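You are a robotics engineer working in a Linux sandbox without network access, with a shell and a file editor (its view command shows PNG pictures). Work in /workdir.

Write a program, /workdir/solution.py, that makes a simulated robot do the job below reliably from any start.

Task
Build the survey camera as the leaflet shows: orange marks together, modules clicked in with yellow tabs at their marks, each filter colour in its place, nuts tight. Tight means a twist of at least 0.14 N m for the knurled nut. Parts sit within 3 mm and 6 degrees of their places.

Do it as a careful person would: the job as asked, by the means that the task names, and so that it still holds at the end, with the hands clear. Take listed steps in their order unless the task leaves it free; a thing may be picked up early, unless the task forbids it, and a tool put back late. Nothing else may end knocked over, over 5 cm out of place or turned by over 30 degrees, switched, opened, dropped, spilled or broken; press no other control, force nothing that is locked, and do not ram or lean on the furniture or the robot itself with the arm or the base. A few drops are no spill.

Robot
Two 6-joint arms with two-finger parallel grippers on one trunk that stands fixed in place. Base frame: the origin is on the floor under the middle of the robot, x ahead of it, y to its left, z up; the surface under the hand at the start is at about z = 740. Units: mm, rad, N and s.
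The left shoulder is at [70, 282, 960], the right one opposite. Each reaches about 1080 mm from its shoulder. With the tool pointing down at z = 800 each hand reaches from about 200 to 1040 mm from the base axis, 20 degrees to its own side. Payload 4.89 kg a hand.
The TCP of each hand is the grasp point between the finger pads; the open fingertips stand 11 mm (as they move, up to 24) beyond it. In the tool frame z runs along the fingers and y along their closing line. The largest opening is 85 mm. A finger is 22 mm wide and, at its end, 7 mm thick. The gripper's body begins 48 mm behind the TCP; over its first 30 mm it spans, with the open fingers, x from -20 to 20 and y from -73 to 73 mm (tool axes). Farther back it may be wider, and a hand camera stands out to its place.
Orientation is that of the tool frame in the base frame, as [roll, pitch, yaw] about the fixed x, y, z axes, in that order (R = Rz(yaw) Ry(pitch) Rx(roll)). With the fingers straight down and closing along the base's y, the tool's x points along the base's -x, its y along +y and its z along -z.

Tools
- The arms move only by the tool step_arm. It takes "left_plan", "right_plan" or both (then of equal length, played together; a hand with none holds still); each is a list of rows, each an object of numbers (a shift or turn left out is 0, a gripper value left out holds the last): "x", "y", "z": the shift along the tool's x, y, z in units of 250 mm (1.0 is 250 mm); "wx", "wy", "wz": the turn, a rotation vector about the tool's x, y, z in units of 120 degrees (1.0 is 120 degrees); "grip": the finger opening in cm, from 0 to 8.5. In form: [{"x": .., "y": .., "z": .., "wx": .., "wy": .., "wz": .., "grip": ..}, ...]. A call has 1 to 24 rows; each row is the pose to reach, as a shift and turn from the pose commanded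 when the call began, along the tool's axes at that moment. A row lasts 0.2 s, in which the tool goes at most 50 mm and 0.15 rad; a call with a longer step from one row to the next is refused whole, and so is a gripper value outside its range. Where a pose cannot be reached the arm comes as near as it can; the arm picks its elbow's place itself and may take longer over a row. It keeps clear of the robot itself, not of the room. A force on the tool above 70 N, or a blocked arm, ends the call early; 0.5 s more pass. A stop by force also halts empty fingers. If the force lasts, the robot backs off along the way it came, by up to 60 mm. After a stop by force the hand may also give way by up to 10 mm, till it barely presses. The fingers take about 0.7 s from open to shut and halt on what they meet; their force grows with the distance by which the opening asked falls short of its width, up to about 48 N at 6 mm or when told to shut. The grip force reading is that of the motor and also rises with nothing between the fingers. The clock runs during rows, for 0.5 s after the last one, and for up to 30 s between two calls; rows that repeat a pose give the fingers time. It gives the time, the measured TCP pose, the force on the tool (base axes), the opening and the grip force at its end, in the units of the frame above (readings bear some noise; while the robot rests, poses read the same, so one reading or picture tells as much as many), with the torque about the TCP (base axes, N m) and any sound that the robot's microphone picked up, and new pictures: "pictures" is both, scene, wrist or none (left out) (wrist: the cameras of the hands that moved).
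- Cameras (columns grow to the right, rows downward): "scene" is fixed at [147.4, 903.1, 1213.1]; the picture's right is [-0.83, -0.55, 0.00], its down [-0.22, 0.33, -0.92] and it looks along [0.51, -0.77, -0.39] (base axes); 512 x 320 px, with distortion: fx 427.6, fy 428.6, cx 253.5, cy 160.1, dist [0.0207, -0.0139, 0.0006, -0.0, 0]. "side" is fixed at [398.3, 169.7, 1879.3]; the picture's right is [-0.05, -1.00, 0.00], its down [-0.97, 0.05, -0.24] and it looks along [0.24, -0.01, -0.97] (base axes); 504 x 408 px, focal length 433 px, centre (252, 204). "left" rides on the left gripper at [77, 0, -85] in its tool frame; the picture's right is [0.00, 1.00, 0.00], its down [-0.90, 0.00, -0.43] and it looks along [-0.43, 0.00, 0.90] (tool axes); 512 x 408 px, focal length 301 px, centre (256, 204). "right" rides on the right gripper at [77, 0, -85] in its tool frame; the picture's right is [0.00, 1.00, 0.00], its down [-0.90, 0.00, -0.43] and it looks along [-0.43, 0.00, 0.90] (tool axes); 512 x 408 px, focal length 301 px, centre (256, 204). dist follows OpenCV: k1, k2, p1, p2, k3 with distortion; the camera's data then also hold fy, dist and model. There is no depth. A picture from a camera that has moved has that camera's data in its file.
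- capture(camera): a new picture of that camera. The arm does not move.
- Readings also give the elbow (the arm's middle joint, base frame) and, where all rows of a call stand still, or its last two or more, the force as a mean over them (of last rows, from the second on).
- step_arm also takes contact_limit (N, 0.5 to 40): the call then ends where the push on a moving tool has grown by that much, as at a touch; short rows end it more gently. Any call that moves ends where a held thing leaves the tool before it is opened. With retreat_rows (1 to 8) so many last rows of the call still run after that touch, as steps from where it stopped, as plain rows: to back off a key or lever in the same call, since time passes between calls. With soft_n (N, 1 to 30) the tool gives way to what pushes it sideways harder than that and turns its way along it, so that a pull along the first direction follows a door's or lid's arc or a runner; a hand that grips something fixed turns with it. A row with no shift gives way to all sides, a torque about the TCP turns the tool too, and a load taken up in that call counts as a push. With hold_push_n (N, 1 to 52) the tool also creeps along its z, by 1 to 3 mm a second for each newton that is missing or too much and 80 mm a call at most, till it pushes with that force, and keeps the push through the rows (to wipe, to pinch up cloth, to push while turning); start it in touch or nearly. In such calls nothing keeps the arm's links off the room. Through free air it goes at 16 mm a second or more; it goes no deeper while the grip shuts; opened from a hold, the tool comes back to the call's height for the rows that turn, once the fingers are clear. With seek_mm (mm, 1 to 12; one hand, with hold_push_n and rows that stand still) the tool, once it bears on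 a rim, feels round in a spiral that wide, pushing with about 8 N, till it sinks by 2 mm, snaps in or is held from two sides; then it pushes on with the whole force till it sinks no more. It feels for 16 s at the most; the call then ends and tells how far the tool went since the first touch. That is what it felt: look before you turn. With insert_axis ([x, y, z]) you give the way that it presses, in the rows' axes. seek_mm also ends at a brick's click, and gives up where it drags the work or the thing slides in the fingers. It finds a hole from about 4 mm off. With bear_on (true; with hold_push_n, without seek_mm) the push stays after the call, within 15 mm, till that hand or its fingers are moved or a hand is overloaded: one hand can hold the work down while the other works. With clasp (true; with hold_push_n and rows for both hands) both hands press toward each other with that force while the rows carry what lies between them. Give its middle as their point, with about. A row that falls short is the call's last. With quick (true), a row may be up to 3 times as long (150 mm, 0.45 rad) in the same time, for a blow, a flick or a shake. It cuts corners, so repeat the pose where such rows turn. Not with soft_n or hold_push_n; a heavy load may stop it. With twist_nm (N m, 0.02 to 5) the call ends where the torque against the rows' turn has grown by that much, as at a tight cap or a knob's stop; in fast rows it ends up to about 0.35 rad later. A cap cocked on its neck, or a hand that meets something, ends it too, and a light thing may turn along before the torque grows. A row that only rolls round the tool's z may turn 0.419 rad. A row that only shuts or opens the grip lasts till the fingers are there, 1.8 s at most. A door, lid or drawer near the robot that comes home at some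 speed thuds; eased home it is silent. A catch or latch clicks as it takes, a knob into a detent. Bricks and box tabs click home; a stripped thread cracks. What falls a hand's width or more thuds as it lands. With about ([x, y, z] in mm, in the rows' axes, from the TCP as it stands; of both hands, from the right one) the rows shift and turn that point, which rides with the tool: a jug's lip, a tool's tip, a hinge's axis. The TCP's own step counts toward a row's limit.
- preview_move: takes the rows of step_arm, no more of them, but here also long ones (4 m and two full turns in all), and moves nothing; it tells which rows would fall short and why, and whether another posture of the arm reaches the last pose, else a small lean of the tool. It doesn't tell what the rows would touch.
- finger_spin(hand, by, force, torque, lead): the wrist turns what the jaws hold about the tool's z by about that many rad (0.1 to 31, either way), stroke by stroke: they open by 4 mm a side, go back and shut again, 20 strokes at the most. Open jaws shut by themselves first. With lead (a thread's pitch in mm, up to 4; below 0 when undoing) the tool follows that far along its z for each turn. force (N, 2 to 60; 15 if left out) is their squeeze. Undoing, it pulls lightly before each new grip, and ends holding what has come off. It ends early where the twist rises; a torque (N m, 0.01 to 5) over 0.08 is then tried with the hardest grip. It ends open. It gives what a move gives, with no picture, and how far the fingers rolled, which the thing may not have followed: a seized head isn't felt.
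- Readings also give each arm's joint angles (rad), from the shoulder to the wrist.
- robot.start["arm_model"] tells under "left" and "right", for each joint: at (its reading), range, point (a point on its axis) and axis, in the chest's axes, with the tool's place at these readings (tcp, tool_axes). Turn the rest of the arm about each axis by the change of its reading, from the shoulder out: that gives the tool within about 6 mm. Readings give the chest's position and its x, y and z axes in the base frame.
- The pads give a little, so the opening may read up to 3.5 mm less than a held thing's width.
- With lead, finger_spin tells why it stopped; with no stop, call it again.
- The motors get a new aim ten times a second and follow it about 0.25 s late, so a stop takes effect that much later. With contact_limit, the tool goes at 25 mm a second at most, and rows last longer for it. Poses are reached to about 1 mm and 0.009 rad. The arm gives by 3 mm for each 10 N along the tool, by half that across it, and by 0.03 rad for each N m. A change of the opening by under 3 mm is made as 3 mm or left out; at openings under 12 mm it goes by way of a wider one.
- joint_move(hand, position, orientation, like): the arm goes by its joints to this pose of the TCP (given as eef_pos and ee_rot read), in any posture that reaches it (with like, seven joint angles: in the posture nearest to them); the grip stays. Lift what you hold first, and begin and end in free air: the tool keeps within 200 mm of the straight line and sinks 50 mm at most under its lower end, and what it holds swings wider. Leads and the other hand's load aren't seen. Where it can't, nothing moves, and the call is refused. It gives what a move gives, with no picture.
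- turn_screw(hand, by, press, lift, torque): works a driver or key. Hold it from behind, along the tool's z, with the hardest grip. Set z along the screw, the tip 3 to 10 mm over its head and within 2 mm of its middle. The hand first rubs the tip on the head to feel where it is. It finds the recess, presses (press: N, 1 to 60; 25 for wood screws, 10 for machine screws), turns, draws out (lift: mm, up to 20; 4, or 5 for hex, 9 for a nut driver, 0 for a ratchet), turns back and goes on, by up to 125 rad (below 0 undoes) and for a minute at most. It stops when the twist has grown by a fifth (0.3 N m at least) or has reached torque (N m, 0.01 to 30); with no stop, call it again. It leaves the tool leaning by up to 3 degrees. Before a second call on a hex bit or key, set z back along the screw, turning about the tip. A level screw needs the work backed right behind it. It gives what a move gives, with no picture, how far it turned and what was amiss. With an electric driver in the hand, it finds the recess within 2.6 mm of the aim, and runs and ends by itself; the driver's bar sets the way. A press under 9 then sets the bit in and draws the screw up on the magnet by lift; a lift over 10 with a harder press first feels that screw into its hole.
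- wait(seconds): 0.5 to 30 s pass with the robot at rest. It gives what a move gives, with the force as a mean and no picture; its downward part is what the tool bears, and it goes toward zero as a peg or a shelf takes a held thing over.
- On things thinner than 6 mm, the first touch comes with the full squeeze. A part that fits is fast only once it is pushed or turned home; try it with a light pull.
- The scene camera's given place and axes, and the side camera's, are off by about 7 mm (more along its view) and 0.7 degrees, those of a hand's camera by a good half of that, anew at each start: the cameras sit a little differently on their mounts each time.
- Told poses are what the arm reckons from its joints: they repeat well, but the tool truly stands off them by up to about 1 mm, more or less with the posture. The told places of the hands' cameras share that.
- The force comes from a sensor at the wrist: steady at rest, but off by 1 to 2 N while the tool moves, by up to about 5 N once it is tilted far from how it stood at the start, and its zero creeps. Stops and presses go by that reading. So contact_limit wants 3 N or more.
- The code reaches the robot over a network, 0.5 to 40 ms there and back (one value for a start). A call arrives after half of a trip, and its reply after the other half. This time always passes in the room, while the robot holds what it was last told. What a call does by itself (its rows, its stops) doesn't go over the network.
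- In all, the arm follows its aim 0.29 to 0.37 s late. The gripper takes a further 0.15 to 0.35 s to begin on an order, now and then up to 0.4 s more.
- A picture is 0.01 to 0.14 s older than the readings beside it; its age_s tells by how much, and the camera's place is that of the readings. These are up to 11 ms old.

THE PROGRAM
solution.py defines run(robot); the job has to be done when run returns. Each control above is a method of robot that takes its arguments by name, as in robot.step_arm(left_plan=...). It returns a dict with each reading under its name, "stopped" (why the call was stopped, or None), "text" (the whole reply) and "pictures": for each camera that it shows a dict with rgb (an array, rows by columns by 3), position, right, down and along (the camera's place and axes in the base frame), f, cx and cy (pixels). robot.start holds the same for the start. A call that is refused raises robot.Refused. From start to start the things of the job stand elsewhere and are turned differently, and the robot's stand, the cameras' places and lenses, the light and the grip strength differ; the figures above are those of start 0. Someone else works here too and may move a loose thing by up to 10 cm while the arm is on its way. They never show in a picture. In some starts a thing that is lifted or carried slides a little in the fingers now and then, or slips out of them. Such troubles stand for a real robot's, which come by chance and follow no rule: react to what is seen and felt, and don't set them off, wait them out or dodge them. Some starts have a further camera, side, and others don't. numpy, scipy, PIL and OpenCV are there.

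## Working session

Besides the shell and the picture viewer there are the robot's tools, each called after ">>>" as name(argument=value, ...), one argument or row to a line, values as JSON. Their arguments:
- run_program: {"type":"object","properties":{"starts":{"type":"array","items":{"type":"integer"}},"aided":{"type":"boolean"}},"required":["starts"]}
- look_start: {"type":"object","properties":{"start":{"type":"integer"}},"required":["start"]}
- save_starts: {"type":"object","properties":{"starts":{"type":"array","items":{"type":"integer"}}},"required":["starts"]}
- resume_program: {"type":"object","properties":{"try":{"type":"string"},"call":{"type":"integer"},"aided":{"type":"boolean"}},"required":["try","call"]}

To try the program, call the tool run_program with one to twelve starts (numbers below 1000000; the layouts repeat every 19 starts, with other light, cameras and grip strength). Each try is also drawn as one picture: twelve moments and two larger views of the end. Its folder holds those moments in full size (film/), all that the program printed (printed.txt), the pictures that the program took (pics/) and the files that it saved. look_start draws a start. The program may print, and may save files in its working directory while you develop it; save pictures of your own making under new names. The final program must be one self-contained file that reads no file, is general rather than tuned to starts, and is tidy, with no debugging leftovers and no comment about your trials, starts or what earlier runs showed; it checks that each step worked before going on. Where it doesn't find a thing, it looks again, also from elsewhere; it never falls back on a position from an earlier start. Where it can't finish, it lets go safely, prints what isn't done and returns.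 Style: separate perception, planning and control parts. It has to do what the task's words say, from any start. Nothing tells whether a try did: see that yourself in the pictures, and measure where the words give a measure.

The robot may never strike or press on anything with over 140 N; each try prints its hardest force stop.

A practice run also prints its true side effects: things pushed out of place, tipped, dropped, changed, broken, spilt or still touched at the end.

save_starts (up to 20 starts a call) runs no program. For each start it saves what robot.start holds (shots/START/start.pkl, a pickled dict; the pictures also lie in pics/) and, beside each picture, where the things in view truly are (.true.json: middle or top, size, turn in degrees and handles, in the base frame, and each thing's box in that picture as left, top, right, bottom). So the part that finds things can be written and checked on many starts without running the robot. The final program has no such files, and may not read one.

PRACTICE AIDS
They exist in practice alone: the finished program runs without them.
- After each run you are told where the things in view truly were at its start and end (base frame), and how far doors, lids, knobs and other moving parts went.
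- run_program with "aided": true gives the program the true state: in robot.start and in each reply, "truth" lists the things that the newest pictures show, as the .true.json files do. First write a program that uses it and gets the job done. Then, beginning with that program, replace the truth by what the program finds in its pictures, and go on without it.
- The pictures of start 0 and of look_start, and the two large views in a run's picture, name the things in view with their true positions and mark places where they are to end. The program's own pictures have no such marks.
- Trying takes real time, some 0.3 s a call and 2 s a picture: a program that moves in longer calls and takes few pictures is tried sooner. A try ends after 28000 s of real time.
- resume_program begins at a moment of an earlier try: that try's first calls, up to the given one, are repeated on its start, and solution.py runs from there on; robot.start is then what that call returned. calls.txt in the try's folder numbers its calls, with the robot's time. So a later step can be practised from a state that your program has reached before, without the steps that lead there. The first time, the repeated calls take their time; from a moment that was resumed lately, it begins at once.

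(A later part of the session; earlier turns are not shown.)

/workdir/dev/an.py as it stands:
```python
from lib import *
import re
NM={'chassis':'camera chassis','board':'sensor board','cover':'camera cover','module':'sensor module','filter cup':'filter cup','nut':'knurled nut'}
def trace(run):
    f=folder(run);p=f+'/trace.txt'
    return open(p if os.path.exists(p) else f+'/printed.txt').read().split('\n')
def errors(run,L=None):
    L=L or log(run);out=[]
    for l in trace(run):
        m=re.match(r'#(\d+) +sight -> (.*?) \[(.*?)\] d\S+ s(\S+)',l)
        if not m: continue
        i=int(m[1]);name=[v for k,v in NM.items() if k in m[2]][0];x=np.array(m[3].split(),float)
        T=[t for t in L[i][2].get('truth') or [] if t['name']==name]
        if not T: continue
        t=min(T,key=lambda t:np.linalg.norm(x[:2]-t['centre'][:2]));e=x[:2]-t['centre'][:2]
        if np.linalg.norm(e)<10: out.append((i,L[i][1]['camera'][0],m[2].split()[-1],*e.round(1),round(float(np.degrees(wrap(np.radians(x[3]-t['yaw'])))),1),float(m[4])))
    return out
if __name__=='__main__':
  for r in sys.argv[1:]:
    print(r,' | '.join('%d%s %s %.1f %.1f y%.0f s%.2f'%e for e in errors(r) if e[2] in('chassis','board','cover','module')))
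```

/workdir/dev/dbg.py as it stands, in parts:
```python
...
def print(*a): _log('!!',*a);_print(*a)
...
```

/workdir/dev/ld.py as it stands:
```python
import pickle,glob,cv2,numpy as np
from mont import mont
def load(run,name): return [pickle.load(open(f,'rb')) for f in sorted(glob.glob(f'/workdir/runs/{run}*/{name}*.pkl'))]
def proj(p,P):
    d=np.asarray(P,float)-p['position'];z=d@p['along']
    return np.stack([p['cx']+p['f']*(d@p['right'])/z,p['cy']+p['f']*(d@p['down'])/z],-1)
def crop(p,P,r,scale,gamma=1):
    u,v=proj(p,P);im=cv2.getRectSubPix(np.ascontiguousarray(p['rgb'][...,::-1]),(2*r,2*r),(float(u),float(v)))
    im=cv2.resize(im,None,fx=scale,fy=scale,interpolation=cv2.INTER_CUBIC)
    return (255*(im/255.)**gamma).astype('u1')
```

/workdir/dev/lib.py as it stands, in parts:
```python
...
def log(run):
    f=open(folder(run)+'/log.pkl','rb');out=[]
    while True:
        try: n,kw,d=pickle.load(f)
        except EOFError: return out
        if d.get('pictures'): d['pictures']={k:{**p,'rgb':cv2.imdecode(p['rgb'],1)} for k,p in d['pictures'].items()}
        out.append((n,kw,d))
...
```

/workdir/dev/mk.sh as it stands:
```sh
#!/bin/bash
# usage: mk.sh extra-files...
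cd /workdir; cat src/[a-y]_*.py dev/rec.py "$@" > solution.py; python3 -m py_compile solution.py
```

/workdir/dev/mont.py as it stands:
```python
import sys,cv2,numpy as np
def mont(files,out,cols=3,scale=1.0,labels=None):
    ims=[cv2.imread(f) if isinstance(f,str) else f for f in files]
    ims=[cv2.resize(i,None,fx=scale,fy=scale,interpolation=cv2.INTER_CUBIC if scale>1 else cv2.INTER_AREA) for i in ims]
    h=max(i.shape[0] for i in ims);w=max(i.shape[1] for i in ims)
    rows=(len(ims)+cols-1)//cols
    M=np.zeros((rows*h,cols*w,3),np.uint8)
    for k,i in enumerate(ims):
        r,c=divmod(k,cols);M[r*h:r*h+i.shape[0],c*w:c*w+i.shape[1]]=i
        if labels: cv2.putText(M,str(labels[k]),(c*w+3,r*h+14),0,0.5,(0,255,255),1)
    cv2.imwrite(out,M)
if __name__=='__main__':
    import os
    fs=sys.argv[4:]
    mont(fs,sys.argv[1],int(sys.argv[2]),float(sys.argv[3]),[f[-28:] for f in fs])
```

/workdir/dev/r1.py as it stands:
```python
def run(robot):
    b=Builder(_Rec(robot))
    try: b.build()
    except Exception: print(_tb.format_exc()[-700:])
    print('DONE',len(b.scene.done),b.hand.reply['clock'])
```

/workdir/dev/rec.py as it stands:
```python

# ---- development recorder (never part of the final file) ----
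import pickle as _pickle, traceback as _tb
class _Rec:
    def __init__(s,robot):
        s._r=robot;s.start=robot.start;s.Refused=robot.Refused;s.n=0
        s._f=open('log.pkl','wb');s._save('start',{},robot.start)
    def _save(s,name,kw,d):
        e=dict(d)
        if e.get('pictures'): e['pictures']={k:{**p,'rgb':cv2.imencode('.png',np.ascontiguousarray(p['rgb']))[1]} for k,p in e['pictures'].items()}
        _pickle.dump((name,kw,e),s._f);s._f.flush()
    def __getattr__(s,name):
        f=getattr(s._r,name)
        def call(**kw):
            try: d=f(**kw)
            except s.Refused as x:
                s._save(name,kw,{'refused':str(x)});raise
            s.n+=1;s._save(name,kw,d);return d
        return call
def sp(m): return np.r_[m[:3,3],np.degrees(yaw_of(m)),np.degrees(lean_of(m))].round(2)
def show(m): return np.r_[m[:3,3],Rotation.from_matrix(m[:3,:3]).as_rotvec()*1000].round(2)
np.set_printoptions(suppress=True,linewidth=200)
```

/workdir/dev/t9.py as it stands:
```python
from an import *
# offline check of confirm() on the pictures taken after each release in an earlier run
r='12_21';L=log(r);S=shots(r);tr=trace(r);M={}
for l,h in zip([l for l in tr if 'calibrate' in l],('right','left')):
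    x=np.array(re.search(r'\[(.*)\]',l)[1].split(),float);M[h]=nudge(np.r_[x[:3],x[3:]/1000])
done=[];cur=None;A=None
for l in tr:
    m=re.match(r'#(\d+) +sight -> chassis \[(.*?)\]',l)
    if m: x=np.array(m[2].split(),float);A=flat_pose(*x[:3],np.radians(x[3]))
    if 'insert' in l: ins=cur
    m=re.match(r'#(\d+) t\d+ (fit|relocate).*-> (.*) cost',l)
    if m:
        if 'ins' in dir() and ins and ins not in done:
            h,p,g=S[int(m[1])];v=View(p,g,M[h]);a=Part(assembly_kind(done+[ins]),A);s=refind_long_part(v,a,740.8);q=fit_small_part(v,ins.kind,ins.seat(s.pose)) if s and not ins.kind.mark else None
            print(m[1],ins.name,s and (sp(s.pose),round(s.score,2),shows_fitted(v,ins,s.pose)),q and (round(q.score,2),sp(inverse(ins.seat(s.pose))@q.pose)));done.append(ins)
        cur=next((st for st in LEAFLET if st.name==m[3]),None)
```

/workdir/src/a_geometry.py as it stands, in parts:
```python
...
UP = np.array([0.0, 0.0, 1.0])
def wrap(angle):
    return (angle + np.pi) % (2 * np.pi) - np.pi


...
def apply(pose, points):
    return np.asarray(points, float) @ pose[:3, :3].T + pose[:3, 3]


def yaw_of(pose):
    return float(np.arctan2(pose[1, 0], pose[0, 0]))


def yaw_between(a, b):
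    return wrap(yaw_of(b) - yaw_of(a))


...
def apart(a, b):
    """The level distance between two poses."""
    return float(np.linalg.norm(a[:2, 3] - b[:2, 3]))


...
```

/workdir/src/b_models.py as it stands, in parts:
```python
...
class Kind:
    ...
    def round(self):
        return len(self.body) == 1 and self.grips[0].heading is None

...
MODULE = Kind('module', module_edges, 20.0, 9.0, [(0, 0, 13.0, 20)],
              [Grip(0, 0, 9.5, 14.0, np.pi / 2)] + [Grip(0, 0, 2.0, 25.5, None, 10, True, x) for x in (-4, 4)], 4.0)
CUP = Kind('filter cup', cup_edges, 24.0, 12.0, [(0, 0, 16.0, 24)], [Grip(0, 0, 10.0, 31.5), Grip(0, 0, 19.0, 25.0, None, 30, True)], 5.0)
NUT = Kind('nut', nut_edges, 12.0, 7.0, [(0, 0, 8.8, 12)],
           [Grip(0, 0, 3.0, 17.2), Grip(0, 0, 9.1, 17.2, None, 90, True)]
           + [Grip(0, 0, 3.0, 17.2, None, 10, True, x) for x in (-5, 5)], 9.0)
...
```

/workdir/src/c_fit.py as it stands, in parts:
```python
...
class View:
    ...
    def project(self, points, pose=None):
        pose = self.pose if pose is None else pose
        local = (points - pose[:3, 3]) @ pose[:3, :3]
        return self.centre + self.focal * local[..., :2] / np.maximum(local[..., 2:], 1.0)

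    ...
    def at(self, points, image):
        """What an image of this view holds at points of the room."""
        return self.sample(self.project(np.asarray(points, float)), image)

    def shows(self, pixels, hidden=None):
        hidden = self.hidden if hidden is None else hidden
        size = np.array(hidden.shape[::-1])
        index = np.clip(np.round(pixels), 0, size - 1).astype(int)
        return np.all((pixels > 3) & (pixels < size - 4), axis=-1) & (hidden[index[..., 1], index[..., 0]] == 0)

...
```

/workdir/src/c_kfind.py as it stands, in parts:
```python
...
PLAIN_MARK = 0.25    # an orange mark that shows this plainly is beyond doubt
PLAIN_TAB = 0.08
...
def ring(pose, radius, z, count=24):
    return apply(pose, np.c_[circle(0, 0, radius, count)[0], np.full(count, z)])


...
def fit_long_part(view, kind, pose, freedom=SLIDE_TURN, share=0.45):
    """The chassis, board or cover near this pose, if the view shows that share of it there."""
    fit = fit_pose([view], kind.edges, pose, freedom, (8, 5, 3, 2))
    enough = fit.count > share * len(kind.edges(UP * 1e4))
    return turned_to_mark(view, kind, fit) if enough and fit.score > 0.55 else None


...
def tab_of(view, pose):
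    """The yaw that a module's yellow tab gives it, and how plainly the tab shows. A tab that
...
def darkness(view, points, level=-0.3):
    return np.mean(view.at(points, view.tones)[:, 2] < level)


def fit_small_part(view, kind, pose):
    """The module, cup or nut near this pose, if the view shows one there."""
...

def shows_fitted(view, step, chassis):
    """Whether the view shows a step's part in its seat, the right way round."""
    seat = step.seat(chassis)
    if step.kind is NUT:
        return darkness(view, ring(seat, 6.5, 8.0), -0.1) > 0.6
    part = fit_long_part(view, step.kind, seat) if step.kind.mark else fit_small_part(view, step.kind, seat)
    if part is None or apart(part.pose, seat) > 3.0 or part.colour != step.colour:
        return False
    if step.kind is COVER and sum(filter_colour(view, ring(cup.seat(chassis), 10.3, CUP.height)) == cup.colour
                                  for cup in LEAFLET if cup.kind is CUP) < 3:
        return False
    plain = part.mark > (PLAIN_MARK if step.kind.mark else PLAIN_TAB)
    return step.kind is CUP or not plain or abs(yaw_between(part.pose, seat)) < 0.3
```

View /workdir/v/a.png

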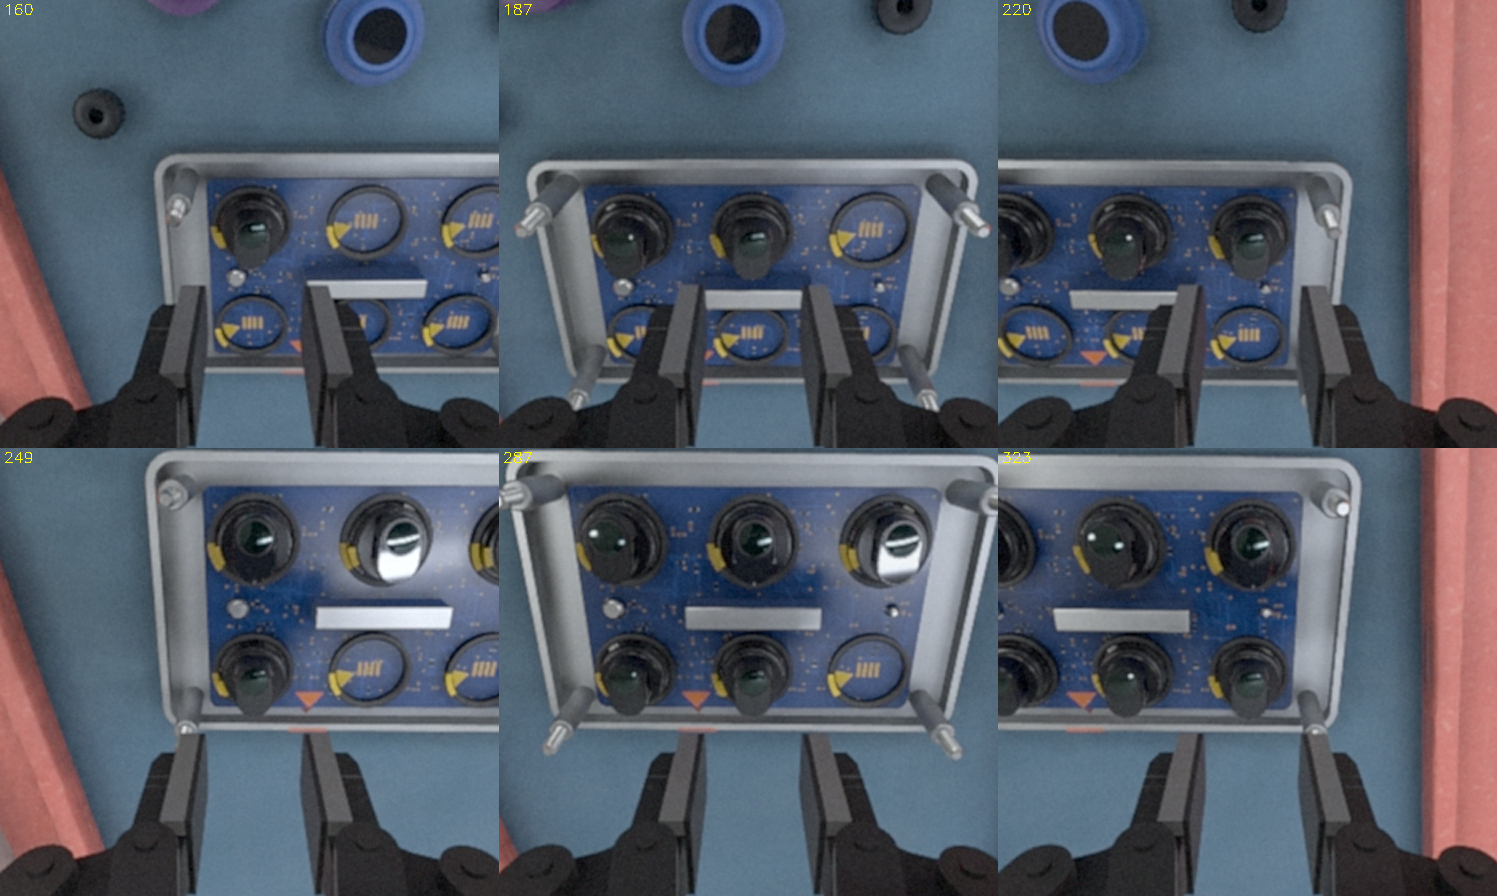

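```bash
cd /workdir; python3 - <<'E'
p='src/c_kfind.py';s=open(p).read()
old=s[s.index("def shows_fitted"):]
new='''def shows_fitted(view, step, chassis):
    """Whether the view shows a step's part in its seat, the right way round."""
    seat = step.seat(chassis)
    if not view.shows(view.project(apply(seat, UP * step.kind.face))):
        return False
    if step.kind is NUT:
        return darkness(view, ring(seat, 6.5, 8.0), -0.1) > 0.6
    if step.kind is MODULE:
        yaw, plainness = tab_of(view, seat)
        board_shows = np.mean(view.at(ring(seat, 7.0, 0.0), view.tones)[:, 1] > 0.3) > 0.3
        return not board_shows and (plainness < PLAIN_TAB or abs(wrap(yaw - yaw_of(seat))) < 0.3)
    part = fit_long_part(view, step.kind, seat) if step.kind.mark else fit_small_part(view, step.kind, seat)
    if part is None or apart(part.pose, seat) > 3.0 or part.colour != step.colour:
        return False
    return step.kind is CUP or part.mark < PLAIN_MARK or abs(yaw_between(part.pose, seat)) < 0.1
'''
open(p,'w').write(s.replace(old,new))
E
cd dev; sed -i 's/shows_fitted(v,ins,s.pose)),q and/shows_fitted(v,ins,s.pose)),s and [round(float(np.mean(v.at(ring(st.seat(s.pose),7,0),v.tones)[:,1]>.3)),2) for st in LEAFLET[1:7]],q and/' t9.py; python3 t9.py | head -8
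python3 - <<'E'
from lib import *
L=log('12_21')
for i,(n,kw,d) in enumerate(L):
    if i in(150,151,152,153,154,155,156,157,158): print(i,n,{k:v for k,v in kw.items() if 'plan' not in k},{k:d[k] for k in d if k in('stopped','heard','clock')})
print(L[155][2]['text'])
E
```

```text
139 board at (0, 0) (array([809.74,  -9.88, 740.84,  82.03,   0.  ]), 0.81, True) [0.0, 0.83, 0.88, 0.0, 0.75, 0.92] None
160 module at (-46, 25) (array([809.67,  -9.52, 740.84,  82.05,   0.  ]), 0.81, np.True_) [0.0, 0.79, 0.88, 0.92, 0.46, 0.88] None
187 module at (0, 25) (array([810.57, -10.49, 740.84,  81.79,   0.  ]), 0.78, np.True_) [0.0, 0.0, 0.88, 0.46, 0.92, 0.42] None
220 module at (46, 25) (array([811.83, -11.48, 740.84,  81.46,   0.  ]), 0.77, np.True_) [0.04, 0.0, 0.0, 0.92, 0.46, 0.88] (0.63, array([-1.1 ,  0.1 ,  0.  ,  4.57,  0.  ]))
249 module at (-46, -25) (array([811.66, -10.54, 740.84,  81.83,   0.  ]), 0.91, np.True_) [0.0, 0.0, 0.08, 0.0, 0.92, 0.83] None
287 module at (0, -25) (array([811.91, -10.67, 740.84,  81.78,   0.  ]), 0.86, np.True_) [0.08, 0.0, 0.08, 0.0, 0.0, 0.79] (0.64, array([-1.28,  0.11,  0.  ,  6.98,  0.  ]))
323 module at (46, -25) (array([812.49, -10.57, 740.84,  81.26,   0.  ]), 0.88, np.True_) [0.04, 0.08, 0.0, 0.17, 0.0, 0.0] None
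341 purple filter cup at (46, -25) (array([812.35, -10.61, 740.84,  81.22,   0.  ]), 0.79, True) [0.0, 0.0, 0.12, 0.04, 0.0, 0.96] (0.83, array([-0.31, -0.62,  0.  , -0.  ,  0.  ]))
150 step_arm {} {'stopped': None, 'clock': 268.3}
151 step_arm {} {'stopped': None, 'clock': 269.2}
152 step_arm {} {'stopped': None, 'clock': 270.2}
153 step_arm {} {'stopped': None, 'clock': 271.2}
154 step_arm {'contact_limit': 6.0} {'stopped': None, 'clock': 274.2}
155 step_arm {'contact_limit': 4.0} {'stopped': "stopped in row 5 (left hand): the force on the tool changed by as much as was asked; the commanded pose now lies on the row's line, as far along as the tool got", 'clock': 275.8}
156 step_arm {'hold_push_n': 10.0} {'stopped': None, 'clock': 277.0}
157 step_arm {'hold_push_n': 25.0} {'stopped': None, 'clock': 278.2, 'heard': 'snap'}
158 step_arm {} {'stopped': None, 'clock': 280.2}
clock: 275.8
left_eef_pos: [778.1, -51.9, 786.6]
left_ee_rot: [-3.138, 0.005, 2.997]
left_force: [-0.3, -0.1, 1.3]
left_moment: [0.01, -0.07, -0.01]
left_finger_gap: 14.0
left_finger_force: 43.4
left_joint angles: [0.424, 1.091, 0.0, 0.813, 1.909, 1.569, 0.279]
left_elbow: [400.7, 258.1, 1155.9]
right_eef_pos: [450.7, -480.4, 999.3]
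right_ee_rot: [3.138, 0.0, -3.14]
right_force: [-0.2, 0.0, 0.2]
right_moment: [0.0, -0.03, 0.0]
right_finger_gap: 30.0
right_finger_force: 0.0
right_joint angles: [-0.501, -0.23, 0.0, 2.145, 1.915, 1.567, -0.503]
right_elbow: [-22.0, -367.0, 1373.8]
left joints allow a turn about the tool's z of: [3.316, -2.618]
chest position: [-0.0, 0.1, 960.0]
chest axes: [[1.0, 0.0, 0.0], [0.0, 1.0, 0.0], [0.0, 0.0, 1.0]]
stopped in row 5 (left hand): the force on the tool changed by as much as was asked; the commanded pose now lies on the row's line, as far along as the tool got
```

```bash
cd /workdir; dev/mk.sh dev/dbg.py dev/r1.py
```

```text
(no output)
```

>>> run_program(
  starts=[20,21,23,24,26,27],
  aided=true,
)

```text
start 20: the program ran to its end; ended at 1379 s after 680 calls; force stops 0; side effects: none; picture: runs/013_start20/film.png
truly, at the start (base frame, mm): camera chassis middle [715.0, -116.0, 763.0], turned 80.0 degrees; sensor board middle [763.0, 135.0, 755.0], turned -94.0 degrees; filter cup middle [512.0, -334.0, 752.0], turned -11.0 degrees; filter cup middle [818.0, -123.0, 752.0], turned -74.0 degrees; filter cup middle [639.0, -460.0, 760.0], turned 43.0 degrees; filter cup middle [641.0, -580.0, 752.0], turned -121.0 degrees; filter cup middle [794.0, -537.0, 752.0], turned -158.0 degrees; filter cup middle [623.0, -355.0, 760.0], turned -10.0 degrees; camera cover middle [756.0, -375.0, 766.0], turned -88.0 degrees; sensor module middle [621.0, 306.0, 750.0], turned 76.0 degrees; sensor module middle [653.0, 135.0, 758.0], turned -105.0 degrees; sensor module middle [746.0, 39.0, 758.0], turned -104.0 degrees; sensor module middle [578.0, 185.0, 758.0], turned 23.0 degrees; sensor module middle [607.0, 136.0, 758.0],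 turned -113.0 degrees; sensor module middle [589.0, 34.0, 758.0], turned -179.0 degrees; knurled nut middle [599.0, -42.0, 746.0], turned -35.0 degrees
truly, at the end (base frame, mm): camera chassis middle [716.0, -113.0, 763.0], turned 81.0 degrees; sensor board middle [716.0, -113.0, 755.0], turned 81.0 degrees; filter cup middle [735.0, -162.0, 766.0], turned -62.0 degrees; filter cup middle [685.0, -154.0, 766.0], turned -53.0 degrees; filter cup middle [741.0, -116.0, 766.0], turned 140.0 degrees; filter cup middle [693.0, -108.0, 766.0], turned -54.0 degrees; filter cup middle [749.0, -71.0, 766.0], turned -63.0 degrees; filter cup middle [700.0, -63.0, 766.0], turned -64.0 degrees; camera cover middle [716.0, -113.0, 771.0], turned 81.0 degrees; sensor module middle [684.0, -154.0, 760.0], turned 81.0 degrees; sensor module middle [699.0, -64.0, 760.0], turned 79.0 degrees; sensor module middle [741.0, -117.0, 760.0], turned 80.0 degrees; sensor module middle [748.0, -72.0, 760.0], turned 81.0 degrees; sensor module middle [692.0, -109.0, 760.0], turned 80.0 degrees; sensor module middle [734.0, -162.0, 760.0], turned 80.0 degrees; knurled nut middle [599.0, -42.0, 746.0], turned -35.0 degrees
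the module lies otherwise than planned
the fingers did not close on the module
the module lies otherwise than planned
the module lies otherwise than planned
no module can be brought to its place
the nut at (-71, -41) did not come tight
the nut is not where it was
the nut at (-71, -41) did not go in
the nut at (-71, -41) did not go in
the nut at (-71, -41) did not go in
the nut at (-71, -41) did not go in
the nut at (-71, -41) did not go in
the nut at (-71, -41) did not go in
the nut at (-71, -41) did not go in
the nut at (-71, -41) did not go in
DONE 14 1379.3

start 21: the program ran to its end; ended at 1372 s after 716 calls; force stops 0; side effects: none; picture: runs/013_start21/film.png
truly, at the start (base frame, mm): camera chassis middle [917.0, -21.0, 763.0], turned 88.0 degrees; sensor board middle [916.0, 228.0, 755.0], turned -93.0 degrees; filter cup middle [730.0, -16.0, 752.0], turned -59.0 degrees; filter cup middle [815.0, -332.0, 760.0], turned -68.0 degrees; filter cup middle [776.0, -431.0, 752.0], turned -34.0 degrees; filter cup middle [814.0, -260.0, 760.0], turned 71.0 degrees; filter cup middle [822.0, -15.0, 752.0], turned -97.0 degrees; filter cup middle [665.0, -254.0, 752.0], turned 50.0 degrees; camera cover middle [906.0, -275.0, 766.0], turned -88.0 degrees; sensor module middle [830.0, 316.0, 758.0], turned -25.0 degrees; sensor module middle [838.0, 232.0, 758.0], turned 19.0 degrees; sensor module middle [870.0, 131.0, 758.0], turned -14.0 degrees; sensor module middle [662.0, 266.0, 750.0], turned 69.0 degrees; sensor module middle [672.0, 179.0, 750.0], turned 81.0 degrees; sensor module middle [782.0, 152.0, 758.0], turned 31.0 degrees; knurled nut middle [645.0, 94.0, 746.0], turned -117.0 degrees
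truly, at the end (base frame, mm): camera chassis middle [827.0, -13.0, 763.0], turned 89.0 degrees; sensor board middle [827.0, -14.0, 755.0], turned 89.0 degrees; filter cup middle [852.0, -61.0, 766.0], turned -110.0 degrees; filter cup middle [802.0, -58.0, 766.0], turned -24.0 degrees; filter cup middle [853.0, -13.0, 766.0], turned 69.0 degrees; filter cup middle [803.0, -13.0, 766.0], turned 115.0 degrees; filter cup middle [854.0, 31.0, 766.0], turned -31.0 degrees; filter cup middle [804.0, 33.0, 766.0], turned 4.0 degrees; camera cover middle [827.0, -13.0, 771.0], turned 89.0 degrees; sensor module middle [851.0, -60.0, 760.0], turned 88.0 degrees; sensor module middle [802.0, -13.0, 760.0], turned 88.0 degrees; sensor module middle [804.0, 33.0, 760.0], turned 88.0 degrees; sensor module middle [852.0, -14.0, 760.0], turned 87.0 degrees; sensor module middle [854.0, 32.0, 760.0], turned 88.0 degrees; sensor module middle [801.0, -59.0, 760.0], turned 87.0 degrees; knurled nut middle [640.0, 91.0, 746.0], turned -127.0 degrees
the purple filter cup lies otherwise than planned
the nut at (-71, -41) did not come tight
the nut is not where it was
the nut at (-71, -41) did not go in
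the nut at (-71, -41) did not go in
the nut at (-71, -41) did not go in
the nut at (-71, -41) did not go in
the nut at (-71, -41) did not go in
the nut at (-71, -41) did not go in
the nut at (-71, -41) did not go in
the nut at (-71, -41) did not go in
DONE 14 1371.9

start 23: the program ran to its end; ended at 1589 s after 842 calls; force stops 0; side effects: none; picture: runs/013_start23/film.png
truly, at the start (base frame, mm): camera chassis middle [932.0, 6.0, 763.0], turned 28.0 degrees; sensor board middle [929.0, 274.0, 755.0], turned -105.0 degrees; filter cup middle [760.0, -139.0, 760.0], turned -80.0 degrees; filter cup middle [665.0, -124.0, 752.0], turned 151.0 degrees; filter cup middle [660.0, -237.0, 752.0], turned -71.0 degrees; filter cup middle [662.0, -373.0, 752.0], turned -43.0 degrees; filter cup middle [841.0, -164.0, 760.0], turned -33.0 degrees; filter cup middle [703.0, -53.0, 752.0], turned 179.0 degrees; camera cover middle [933.0, -243.0, 766.0], turned -92.0 degrees; sensor module middle [857.0, 411.0, 758.0], turned -156.0 degrees; sensor module middle [847.0, 331.0, 758.0], turned -150.0 degrees; sensor module middle [816.0, 250.0, 758.0], turned -38.0 degrees; sensor module middle [665.0, 437.0, 750.0], turned 135.0 degrees; sensor module middle [697.0, 373.0, 750.0], turned -32.0 degrees; sensor module middle [728.0, 253.0, 758.0], turned 147.0 degrees; knurled nut middle [901.0, 131.0, 746.0], turned 105.0 degrees
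truly, at the end (base frame, mm): camera chassis middle [761.0, 49.0, 763.0], turned 25.0 degrees; sensor board middle [762.0, 49.0, 755.0], turned 25.0 degrees; filter cup middle [733.0, 6.0, 766.0], turned -96.0 degrees; filter cup middle [711.0, 51.0, 766.0], turned 161.0 degrees; filter cup middle [774.0, 25.0, 766.0], turned -45.0 degrees; filter cup middle [752.0, 70.0, 766.0], turned -4.0 degrees; filter cup middle [816.0, 46.0, 766.0], turned -22.0 degrees; filter cup middle [794.0, 90.0, 766.0], turned -156.0 degrees; camera cover middle [763.0, 48.0, 771.0], turned 25.0 degrees; sensor module middle [793.0, 91.0, 760.0], turned 24.0 degrees; sensor module middle [773.0, 26.0, 760.0], turned 26.0 degrees; sensor module middle [815.0, 46.0, 760.0], turned 25.0 degrees; sensor module middle [710.0, 51.0, 760.0], turned 25.0 degrees; sensor module middle [731.0, 6.0, 760.0], turned 26.0 degrees; sensor module middle [752.0, 71.0, 760.0], turned 25.0 degrees; knurled nut middle [901.0, 131.0, 746.0], turned 105.0 degrees
the module lies otherwise than planned
the module lies otherwise than planned
the module slipped from the fingers
the fingers did not close on the module
the module lies otherwise than planned
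no module can be brought to its place
the nut at (-71, -41) did not come tight
the nut is not where it was
the nut at (-71, -41) did not go in
the nut at (-71, -41) did not go in
the nut at (-71, -41) did not go in
the nut at (-71, -41) did not go in
the nut at (-71, -41) did not go in
the nut at (-71, -41) did not go in
the nut at (-71, -41) did not go in
the nut at (-71, -41) did not go in
DONE 14 1589.0

start 24: the program ran to its end; ended at 696 s after 330 calls; force stops 0; side effects: survey module0 is still touched; picture: runs/013_start24/film.png
truly, at the start (base frame, mm): camera chassis middle [896.0, -81.0, 763.0], turned -168.0 degrees; sensor board middle [913.0, 135.0, 755.0], turned -94.0 degrees; filter cup middle [673.0, -288.0, 752.0], turned -134.0 degrees; filter cup middle [757.0, -265.0, 760.0], turned 111.0 degrees; filter cup middle [666.0, -215.0, 752.0], turned -44.0 degrees; filter cup middle [855.0, -591.0, 752.0], turned 54.0 degrees; filter cup middle [802.0, -533.0, 752.0], turned -83.0 degrees; filter cup middle [833.0, -392.0, 760.0], turned -128.0 degrees; camera cover middle [938.0, -353.0, 766.0], turned -86.0 degrees; sensor module middle [836.0, 222.0, 758.0], turned -69.0 degrees; sensor module middle [827.0, 162.0, 758.0], turned 16.0 degrees; sensor module middle [800.0, 40.0, 758.0], turned -51.0 degrees; sensor module middle [815.0, 331.0, 750.0], turned -173.0 degrees; sensor module middle [750.0, 195.0, 758.0], turned -21.0 degrees; sensor module middle [647.0, 36.0, 750.0], turned 104.0 degrees; knurled nut middle [721.0, -71.0, 746.0], turned -113.0 degrees
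truly, at the end (base frame, mm): camera chassis middle [780.0, -61.0, 763.0], turned -180.0 degrees; sensor board middle [424.0, 483.0, 970.0], turned -98.0 degrees; filter cup middle [673.0, -288.0, 752.0], turned -134.0 degrees; filter cup middle [757.0, -265.0, 760.0], turned 111.0 degrees; filter cup middle [666.0, -215.0, 752.0], turned -44.0 degrees; filter cup middle [855.0, -591.0, 752.0], turned 54.0 degrees; filter cup middle [802.0, -533.0, 752.0], turned -83.0 degrees; filter cup middle [833.0, -392.0, 760.0], turned -128.0 degrees; camera cover middle [938.0, -353.0, 766.0], turned -86.0 degrees; sensor module middle [449.0, 480.0, 975.0], turned -90.0 degrees; sensor module middle [828.0, 159.0, 758.0], turned 11.0 degrees; sensor module middle [801.0, 39.0, 758.0], turned -51.0 degrees; sensor module middle [815.0, 331.0, 750.0], turned -173.0 degrees; sensor module middle [752.0, 195.0, 758.0], turned -15.0 degrees; sensor module middle [455.0, 525.0, 975.0], turned -99.0 degrees; knurled nut middle [743.0, 64.0, 754.0], turned -99.0 degrees
the module at (0, 25) did not go in
the module could not be put down
the module could not be put down
the module could not be put down
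the module could not be put down
the module could not be put down
the module could not be put down
the module could not be put down
the module could not be put down
the module could not be put down
the module could not be put down
the module could not be put down
the module could not be put down
the module could not be put down
the module could not be put down
the module could not be put down
the module could not be put down
the module could not be put down
the module could not be put down
the module could not be put down
DONE 2 695.9

start 26: the program ran to its end; ended at 856 s after 540 calls; force stops 0; side effects: none; picture: runs/013_start26/film.png
truly, at the start (base frame, mm): camera chassis middle [877.0, -41.0, 763.0], turned 180.0 degrees; sensor board middle [883.0, 274.0, 755.0], turned -94.0 degrees; filter cup middle [580.0, -205.0, 752.0], turned 64.0 degrees; filter cup middle [810.0, -443.0, 752.0], turned 19.0 degrees; filter cup middle [763.0, -367.0, 760.0], turned -169.0 degrees; filter cup middle [686.0, -443.0, 752.0], turned 40.0 degrees; filter cup middle [720.0, 2.0, 752.0], turned 55.0 degrees; filter cup middle [702.0, -296.0, 760.0], turned 98.0 degrees; camera cover middle [856.0, -275.0, 766.0], turned -88.0 degrees; sensor module middle [803.0, 369.0, 758.0], turned 39.0 degrees; sensor module middle [804.0, 321.0, 758.0], turned -79.0 degrees; sensor module middle [806.0, 204.0, 758.0], turned -60.0 degrees; sensor module middle [751.0, 366.0, 758.0], turned -35.0 degrees; sensor module middle [714.0, 268.0, 758.0], turned -174.0 degrees; sensor module middle [797.0, 98.0, 750.0], turned 129.0 degrees; knurled nut middle [665.0, 29.0, 746.0], turned 131.0 degrees
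truly, at the end (base frame, mm): camera chassis middle [789.0, -3.0, 763.0], turned 179.0 degrees; sensor board middle [790.0, -4.0, 755.0], turned 179.0 degrees; filter cup middle [580.0, -205.0, 752.0], turned 64.0 degrees; filter cup middle [836.0, -30.0, 766.0], turned 30.0 degrees; filter cup middle [792.0, 21.0, 766.0], turned -51.0 degrees; filter cup middle [790.0, -29.0, 766.0], turned 69.0 degrees; filter cup middle [744.0, 21.0, 766.0], turned 39.0 degrees; filter cup middle [744.0, -28.0, 766.0], turned 142.0 degrees; camera cover middle [856.0, -275.0, 766.0], turned -88.0 degrees; sensor module middle [836.0, -30.0, 760.0], turned 179.0 degrees; sensor module middle [790.0, -29.0, 760.0], turned 180.0 degrees; sensor module middle [791.0, 21.0, 760.0], turned 178.0 degrees; sensor module middle [744.0, -28.0, 760.0], turned 179.0 degrees; sensor module middle [836.0, 20.0, 760.0], turned 179.0 degrees; knurled nut middle [665.0, 29.0, 746.0], turned 131.0 degrees; knurled nut middle [655.0, -36.0, 746.0], turned 46.0 degrees
the module lies otherwise than planned
no filter cup can be brought to its place
no filter cup can be brought to its place
no filter cup can be brought to its place
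no filter cup can be brought to its place
no filter cup can be brought to its place
no filter cup can be brought to its place
no filter cup can be brought to its place
no filter cup can be brought to its place
no filter cup can be brought to its place
no filter cup can be brought to its place
DONE 12 855.9

start 27: the program ran to its end; ended at 481 s after 257 calls; force stops 0; side effects: none; picture: runs/013_start27/film.png
truly, at the start (base frame, mm): camera chassis middle [953.0, -49.0, 763.0], turned 97.0 degrees; sensor board middle [913.0, 185.0, 755.0], turned -94.0 degrees; filter cup middle [767.0, -177.0, 752.0], turned -174.0 degrees; filter cup middle [835.0, -518.0, 752.0], turned -65.0 degrees; filter cup middle [854.0, -130.0, 752.0], turned 98.0 degrees; filter cup middle [749.0, -331.0, 760.0], turned 153.0 degrees; filter cup middle [777.0, -95.0, 752.0], turned 15.0 degrees; filter cup middle [666.0, -248.0, 752.0], turned 177.0 degrees; camera cover middle [906.0, -325.0, 766.0], turned -88.0 degrees; sensor module middle [746.0, 283.0, 758.0], turned -18.0 degrees; sensor module middle [788.0, 206.0, 758.0], turned 64.0 degrees; sensor module middle [820.0, 84.0, 758.0], turned 59.0 degrees; sensor module middle [706.0, 380.0, 750.0], turned 25.0 degrees; sensor module middle [647.0, 163.0, 750.0], turned 33.0 degrees; sensor module middle [709.0, 92.0, 758.0], turned -13.0 degrees; knurled nut middle [705.0, -3.0, 746.0], turned -102.0 degrees
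truly, at the end (base frame, mm): camera chassis middle [793.0, -49.0, 763.0], turned 97.0 degrees; sensor board middle [850.0, 16.0, 779.0], turned 151.0 degrees; filter cup middle [767.0, -177.0, 752.0], turned -174.0 degrees; filter cup middle [835.0, -518.0, 752.0], turned -65.0 degrees; filter cup middle [728.0, -158.0, 752.0], turned 37.0 degrees; filter cup middle [749.0, -331.0, 760.0], turned 153.0 degrees; filter cup middle [671.0, -143.0, 752.0], turned 15.0 degrees; filter cup middle [666.0, -248.0, 752.0], turned 177.0 degrees; camera cover middle [906.0, -325.0, 766.0], turned -88.0 degrees; sensor module middle [746.0, 283.0, 758.0], turned -19.0 degrees; sensor module middle [788.0, 206.0, 758.0], turned 64.0 degrees; sensor module middle [820.0, 84.0, 758.0], turned 59.0 degrees; sensor module middle [706.0, 380.0, 750.0], turned 25.0 degrees; sensor module middle [647.0, 163.0, 750.0], turned 33.0 degrees; sensor module middle [709.0, 92.0, 758.0], turned -14.0 degrees; knurled nut middle [705.0, -3.0, 746.0], turned -102.0 degrees
the chassis met something on its way
the board slipped from the fingers
no board can be brought to its place
no board can be brought to its place
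no board can be brought to its place
no board can be brought to its place
no board can be brought to its place
no board can be brought to its place
DONE 0 480.8
```

```bash
cd /workdir; ls runs | tail -8; grep -n "nut" runs/013_start21/trace.txt | head -5; tail -n +1 runs/013_start21/trace.txt | awk '/fit R camera|fit . cover/{f=1} f' | head -60 | cut -c1-260
```

```text
012_start23
012_start24
013_start20
013_start21
013_start23
013_start24
013_start26
013_start27
4:#41   begin -> [('boa', 917, 228), ('cov', 906, -274), ('mod', 782, 153), ('nut', 681, 9), ('nut', 745, 34), ('nut', 823, -88), ('mod', 872, 131), ('blu', 732, -16), ('mod', 838, 235), ('whi', 665, -253), ('mod', 831, 316), ('pur', 822, -14), ('mod', 663, 266), ('nut', 646, 94), ('red', 814, -259), ('yel', 775, -431), ('mod', 673, 179), ('gre', 815, -331)]
5:#41 t67 relocate R nut [822.76 -88.32 740.59  15.  ] -> [ 728.   -102.    740.59   15.  ] cost 0 tilt 0 w17.2 gaps 30.2 30.2
6:#44   sight -> nut [823.08 -88.47 740.59   0.  ] d0.4 s0.94 m1.00
140:#407 t632 fit R nut [ 728.93 -101.73  740.59   15.  ] -> nut at (-71, -41) cost 21 tilt 0 w17.2 gaps 30.2 30.2
141:#409   sight -> nut [ 727.87 -101.7   740.59    0.  ] d1.1 s1.00 m1.00
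#384 t593 fit R cover [ 905.84 -274.21  748.    -88.03] -> cover at (0, 0) cost 45 tilt 0 w14.5 gaps 27.5 27.5
#386   sight -> chassis [826.16 -10.77 740.59  88.38] d0.2 s0.87 m0.38
#389   sight -> cover [ 905.86 -274.1   748.    -87.99] d0.1 s0.99 m0.57
#393   grip -> gap 14.8
#395 t611 insert seat z 752.6
#404   press -> (10.0,) {} z 752.2 F [-2.5, -1.0, 8.9] M [-0.1, 0.02, -0.04] gap 14.8  None
#406 t632 confirm 
#407   confirm -> [826.09 -10.36 740.59  88.31   0.  ] s0.87
#407 t632 fit R nut [ 728.93 -101.73  740.59   15.  ] -> nut at (-71, -41) cost 21 tilt 0 w17.2 gaps 30.2 30.2
#409   sight -> nut [ 727.87 -101.7   740.59    0.  ] d1.1 s1.00 m1.00
#412   grip -> gap 17.2
#416   sight -> chassis [826.51 -10.28 740.59  88.29] d0.4 s0.87 m0.55
#416 t647 insert seat z 777.6
#424   press -> (6.0,) {} z 781.3 F [-1.5, -0.6, 5.9] M [0.02, 0.03, -0.08] gap 16.5  None
#425   spin -> (20.0,) {} z 780.4 F [-0.7, -0.4, -0.3] M [0.05, -0.1, 0.0] gap 25.2  (17.122, None)
#428   spin -> (20.0,) {} z 778.1 F [-0.9, -0.4, -0.2] M [0.05, -0.14, 0.01] gap 26.0  (20.001, None)
#431   spin -> (20.0,) {} z 777.8 F [-0.9, -0.2, -0.1] M [0.03, -0.13, 0.01] gap 26.0  (0.349, 'the twist at the wrist rose to the torque asked for')
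#434   press -> (18.0,) {} z 777.7 F [-6.0, -2.6, 17.2] M [0.05, 0.03, -0.07] gap 16.8  None
#439   press -> (26.0,) {} z 775.1 F [-7.4, -2.8, 21.6] M [0.01, 0.11, -0.02] gap 17.2  None
#444   press -> (34.0,) {} z 773.6 F [-8.1, -3.2, 30.0] M [-0.06, 0.2, -0.03] gap 17.2  None
!! the nut at (-71, -41) did not come tight
#455   sight -> chassis [826.55 -11.56 740.59  88.82] d1.3 s0.82 m0.40
#455 t860 fit R nut [ 727.87 -101.7   740.59   15.  ] -> nut at (-71, -41) cost 21 tilt 0 w17.2 gaps 30.2 30.2
!! the nut is not where it was
#485   sight -> chassis [826.06 -11.66 740.59  88.78] d0.5 s0.81 m0.43
#485 t900 fit R nut [646.07  94.18 740.59  30.  ] -> nut at (-71, -41) cost 21 tilt 0 w17.2 gaps 30.2 30.2
#487   sight -> nut [644.76  94.54 740.59   0.  ] d1.4 s1.00 m1.00
#490   grip -> gap 16.8
#494   sight -> chassis [826.42 -11.61 740.59  88.77] d0.4 s0.74 m0.43
#494 t913 insert seat z 777.6
#502   press -> (6.0,) {} z 789.6 F [-2.5, -0.6, 5.7] M [-0.01, -0.14, 0.01] gap 16.8  None
#503   press -> (4.0,) {} z 789.6 F [-1.3, 0.1, 3.7] M [-0.06, -0.06, 0.01] gap 16.8  None
#504   press -> (10.0,) {'seek_mm': 4} z 789.0 F [-0.8, 3.7, 8.0] M [0.12, -0.16, 0.0] gap 16.0  None
#505   press -> (4.0,) {} z 789.0 F [0.0, 1.3, 3.0] M [0.04, -0.13, 0.01] gap 16.0  None
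!! the nut at (-71, -41) did not go in
#513   sight -> chassis [826.28 -11.5  740.59  88.83] d0.2 s0.82 m0.43
#513 t958 fit R nut [644.76  94.54 740.59  30.  ] -> nut at (-71, -41) cost 21 tilt 0 w17.2 gaps 30.2 30.2
#515   sight -> nut [645.03  95.06 740.59   0.  ] d0.6 s1.00 m1.00
#518   grip -> gap 16.0
#522   sight -> chassis [826.51 -11.47 740.59  88.65] d0.2 s0.73 m0.43
#522 t971 insert seat z 777.6
#530   press -> (6.0,) {} z 789.6 F [-1.9, -0.7, 7.1] M [0.0, 0.02, 0.01] gap 16.0  None
#531   press -> (4.0,) {} z 789.6 F [-1.2, -0.3, 3.8] M [-0.01, -0.02, 0.0] gap 16.0  None
#532   press -> (10.0,) {'seek_mm': 4} z 789.8 F [-2.7, 1.3, 9.0] M [-0.05, -0.04, 0.0] gap 16.0  None
#533   press -> (4.0,) {} z 789.8 F [-1.8, 1.6, 3.5] M [0.01, -0.14, -0.01] gap 16.0  None
!! the nut at (-71, -41) did not go in
#541   sight -> chassis [826.45 -11.63 740.59  88.83] d0.2 s0.81 m0.45
#541 t1016 fit R nut [645.03  95.06 740.59  30.  ] -> nut at (-71, -41) cost 21 tilt 0 w17.2 gaps 30.2 30.2
#543   sight -> nut [643.43  93.44 740.59   0.  ] d2.3 s1.00 m1.00
#546   grip -> gap 16.0
#550   sight -> chassis [826.32 -11.63 740.59  88.7 ] d0.1 s0.75 m0.45
#550 t1029 insert seat z 777.6
#560   press -> (6.0,) {} z 789.5 F [-1.5, 0.0, 6.0] M [-0.05, 0.0, 0.01] gap 16.0  None
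#561   press -> (4.0,) {} z 789.5 F [-1.1, -0.1, 4.3] M [-0.03, -0.04, 0.01] gap 16.0  None
#562   press -> (10.0,) {'seek_mm': 4} z 789.4 F [0.5, 3.8, 7.3] M [0.0, -0.15, -0.01] gap 16.0  None
#563   press -> (4.0,) {} z 789.5 F [0.2, 1.9, 4.1] M [0.0, -0.09, 0.0] gap 16.0  None
!! the nut at (-71, -41) did not go in
#571   sight -> chassis [826.53 -11.6  740.59  88.81] d0.2 s0.83 m0.42
#571 t1075 fit R nut [643.43  93.44 740.59  30.  ] -> nut at (-71, -41) cost 21 tilt 0 w17.2 gaps 30.2 30.2
#573   sight -> nut [643.49  92.67 740.59   0.  ] d0.8 s0.94 m1.00
```

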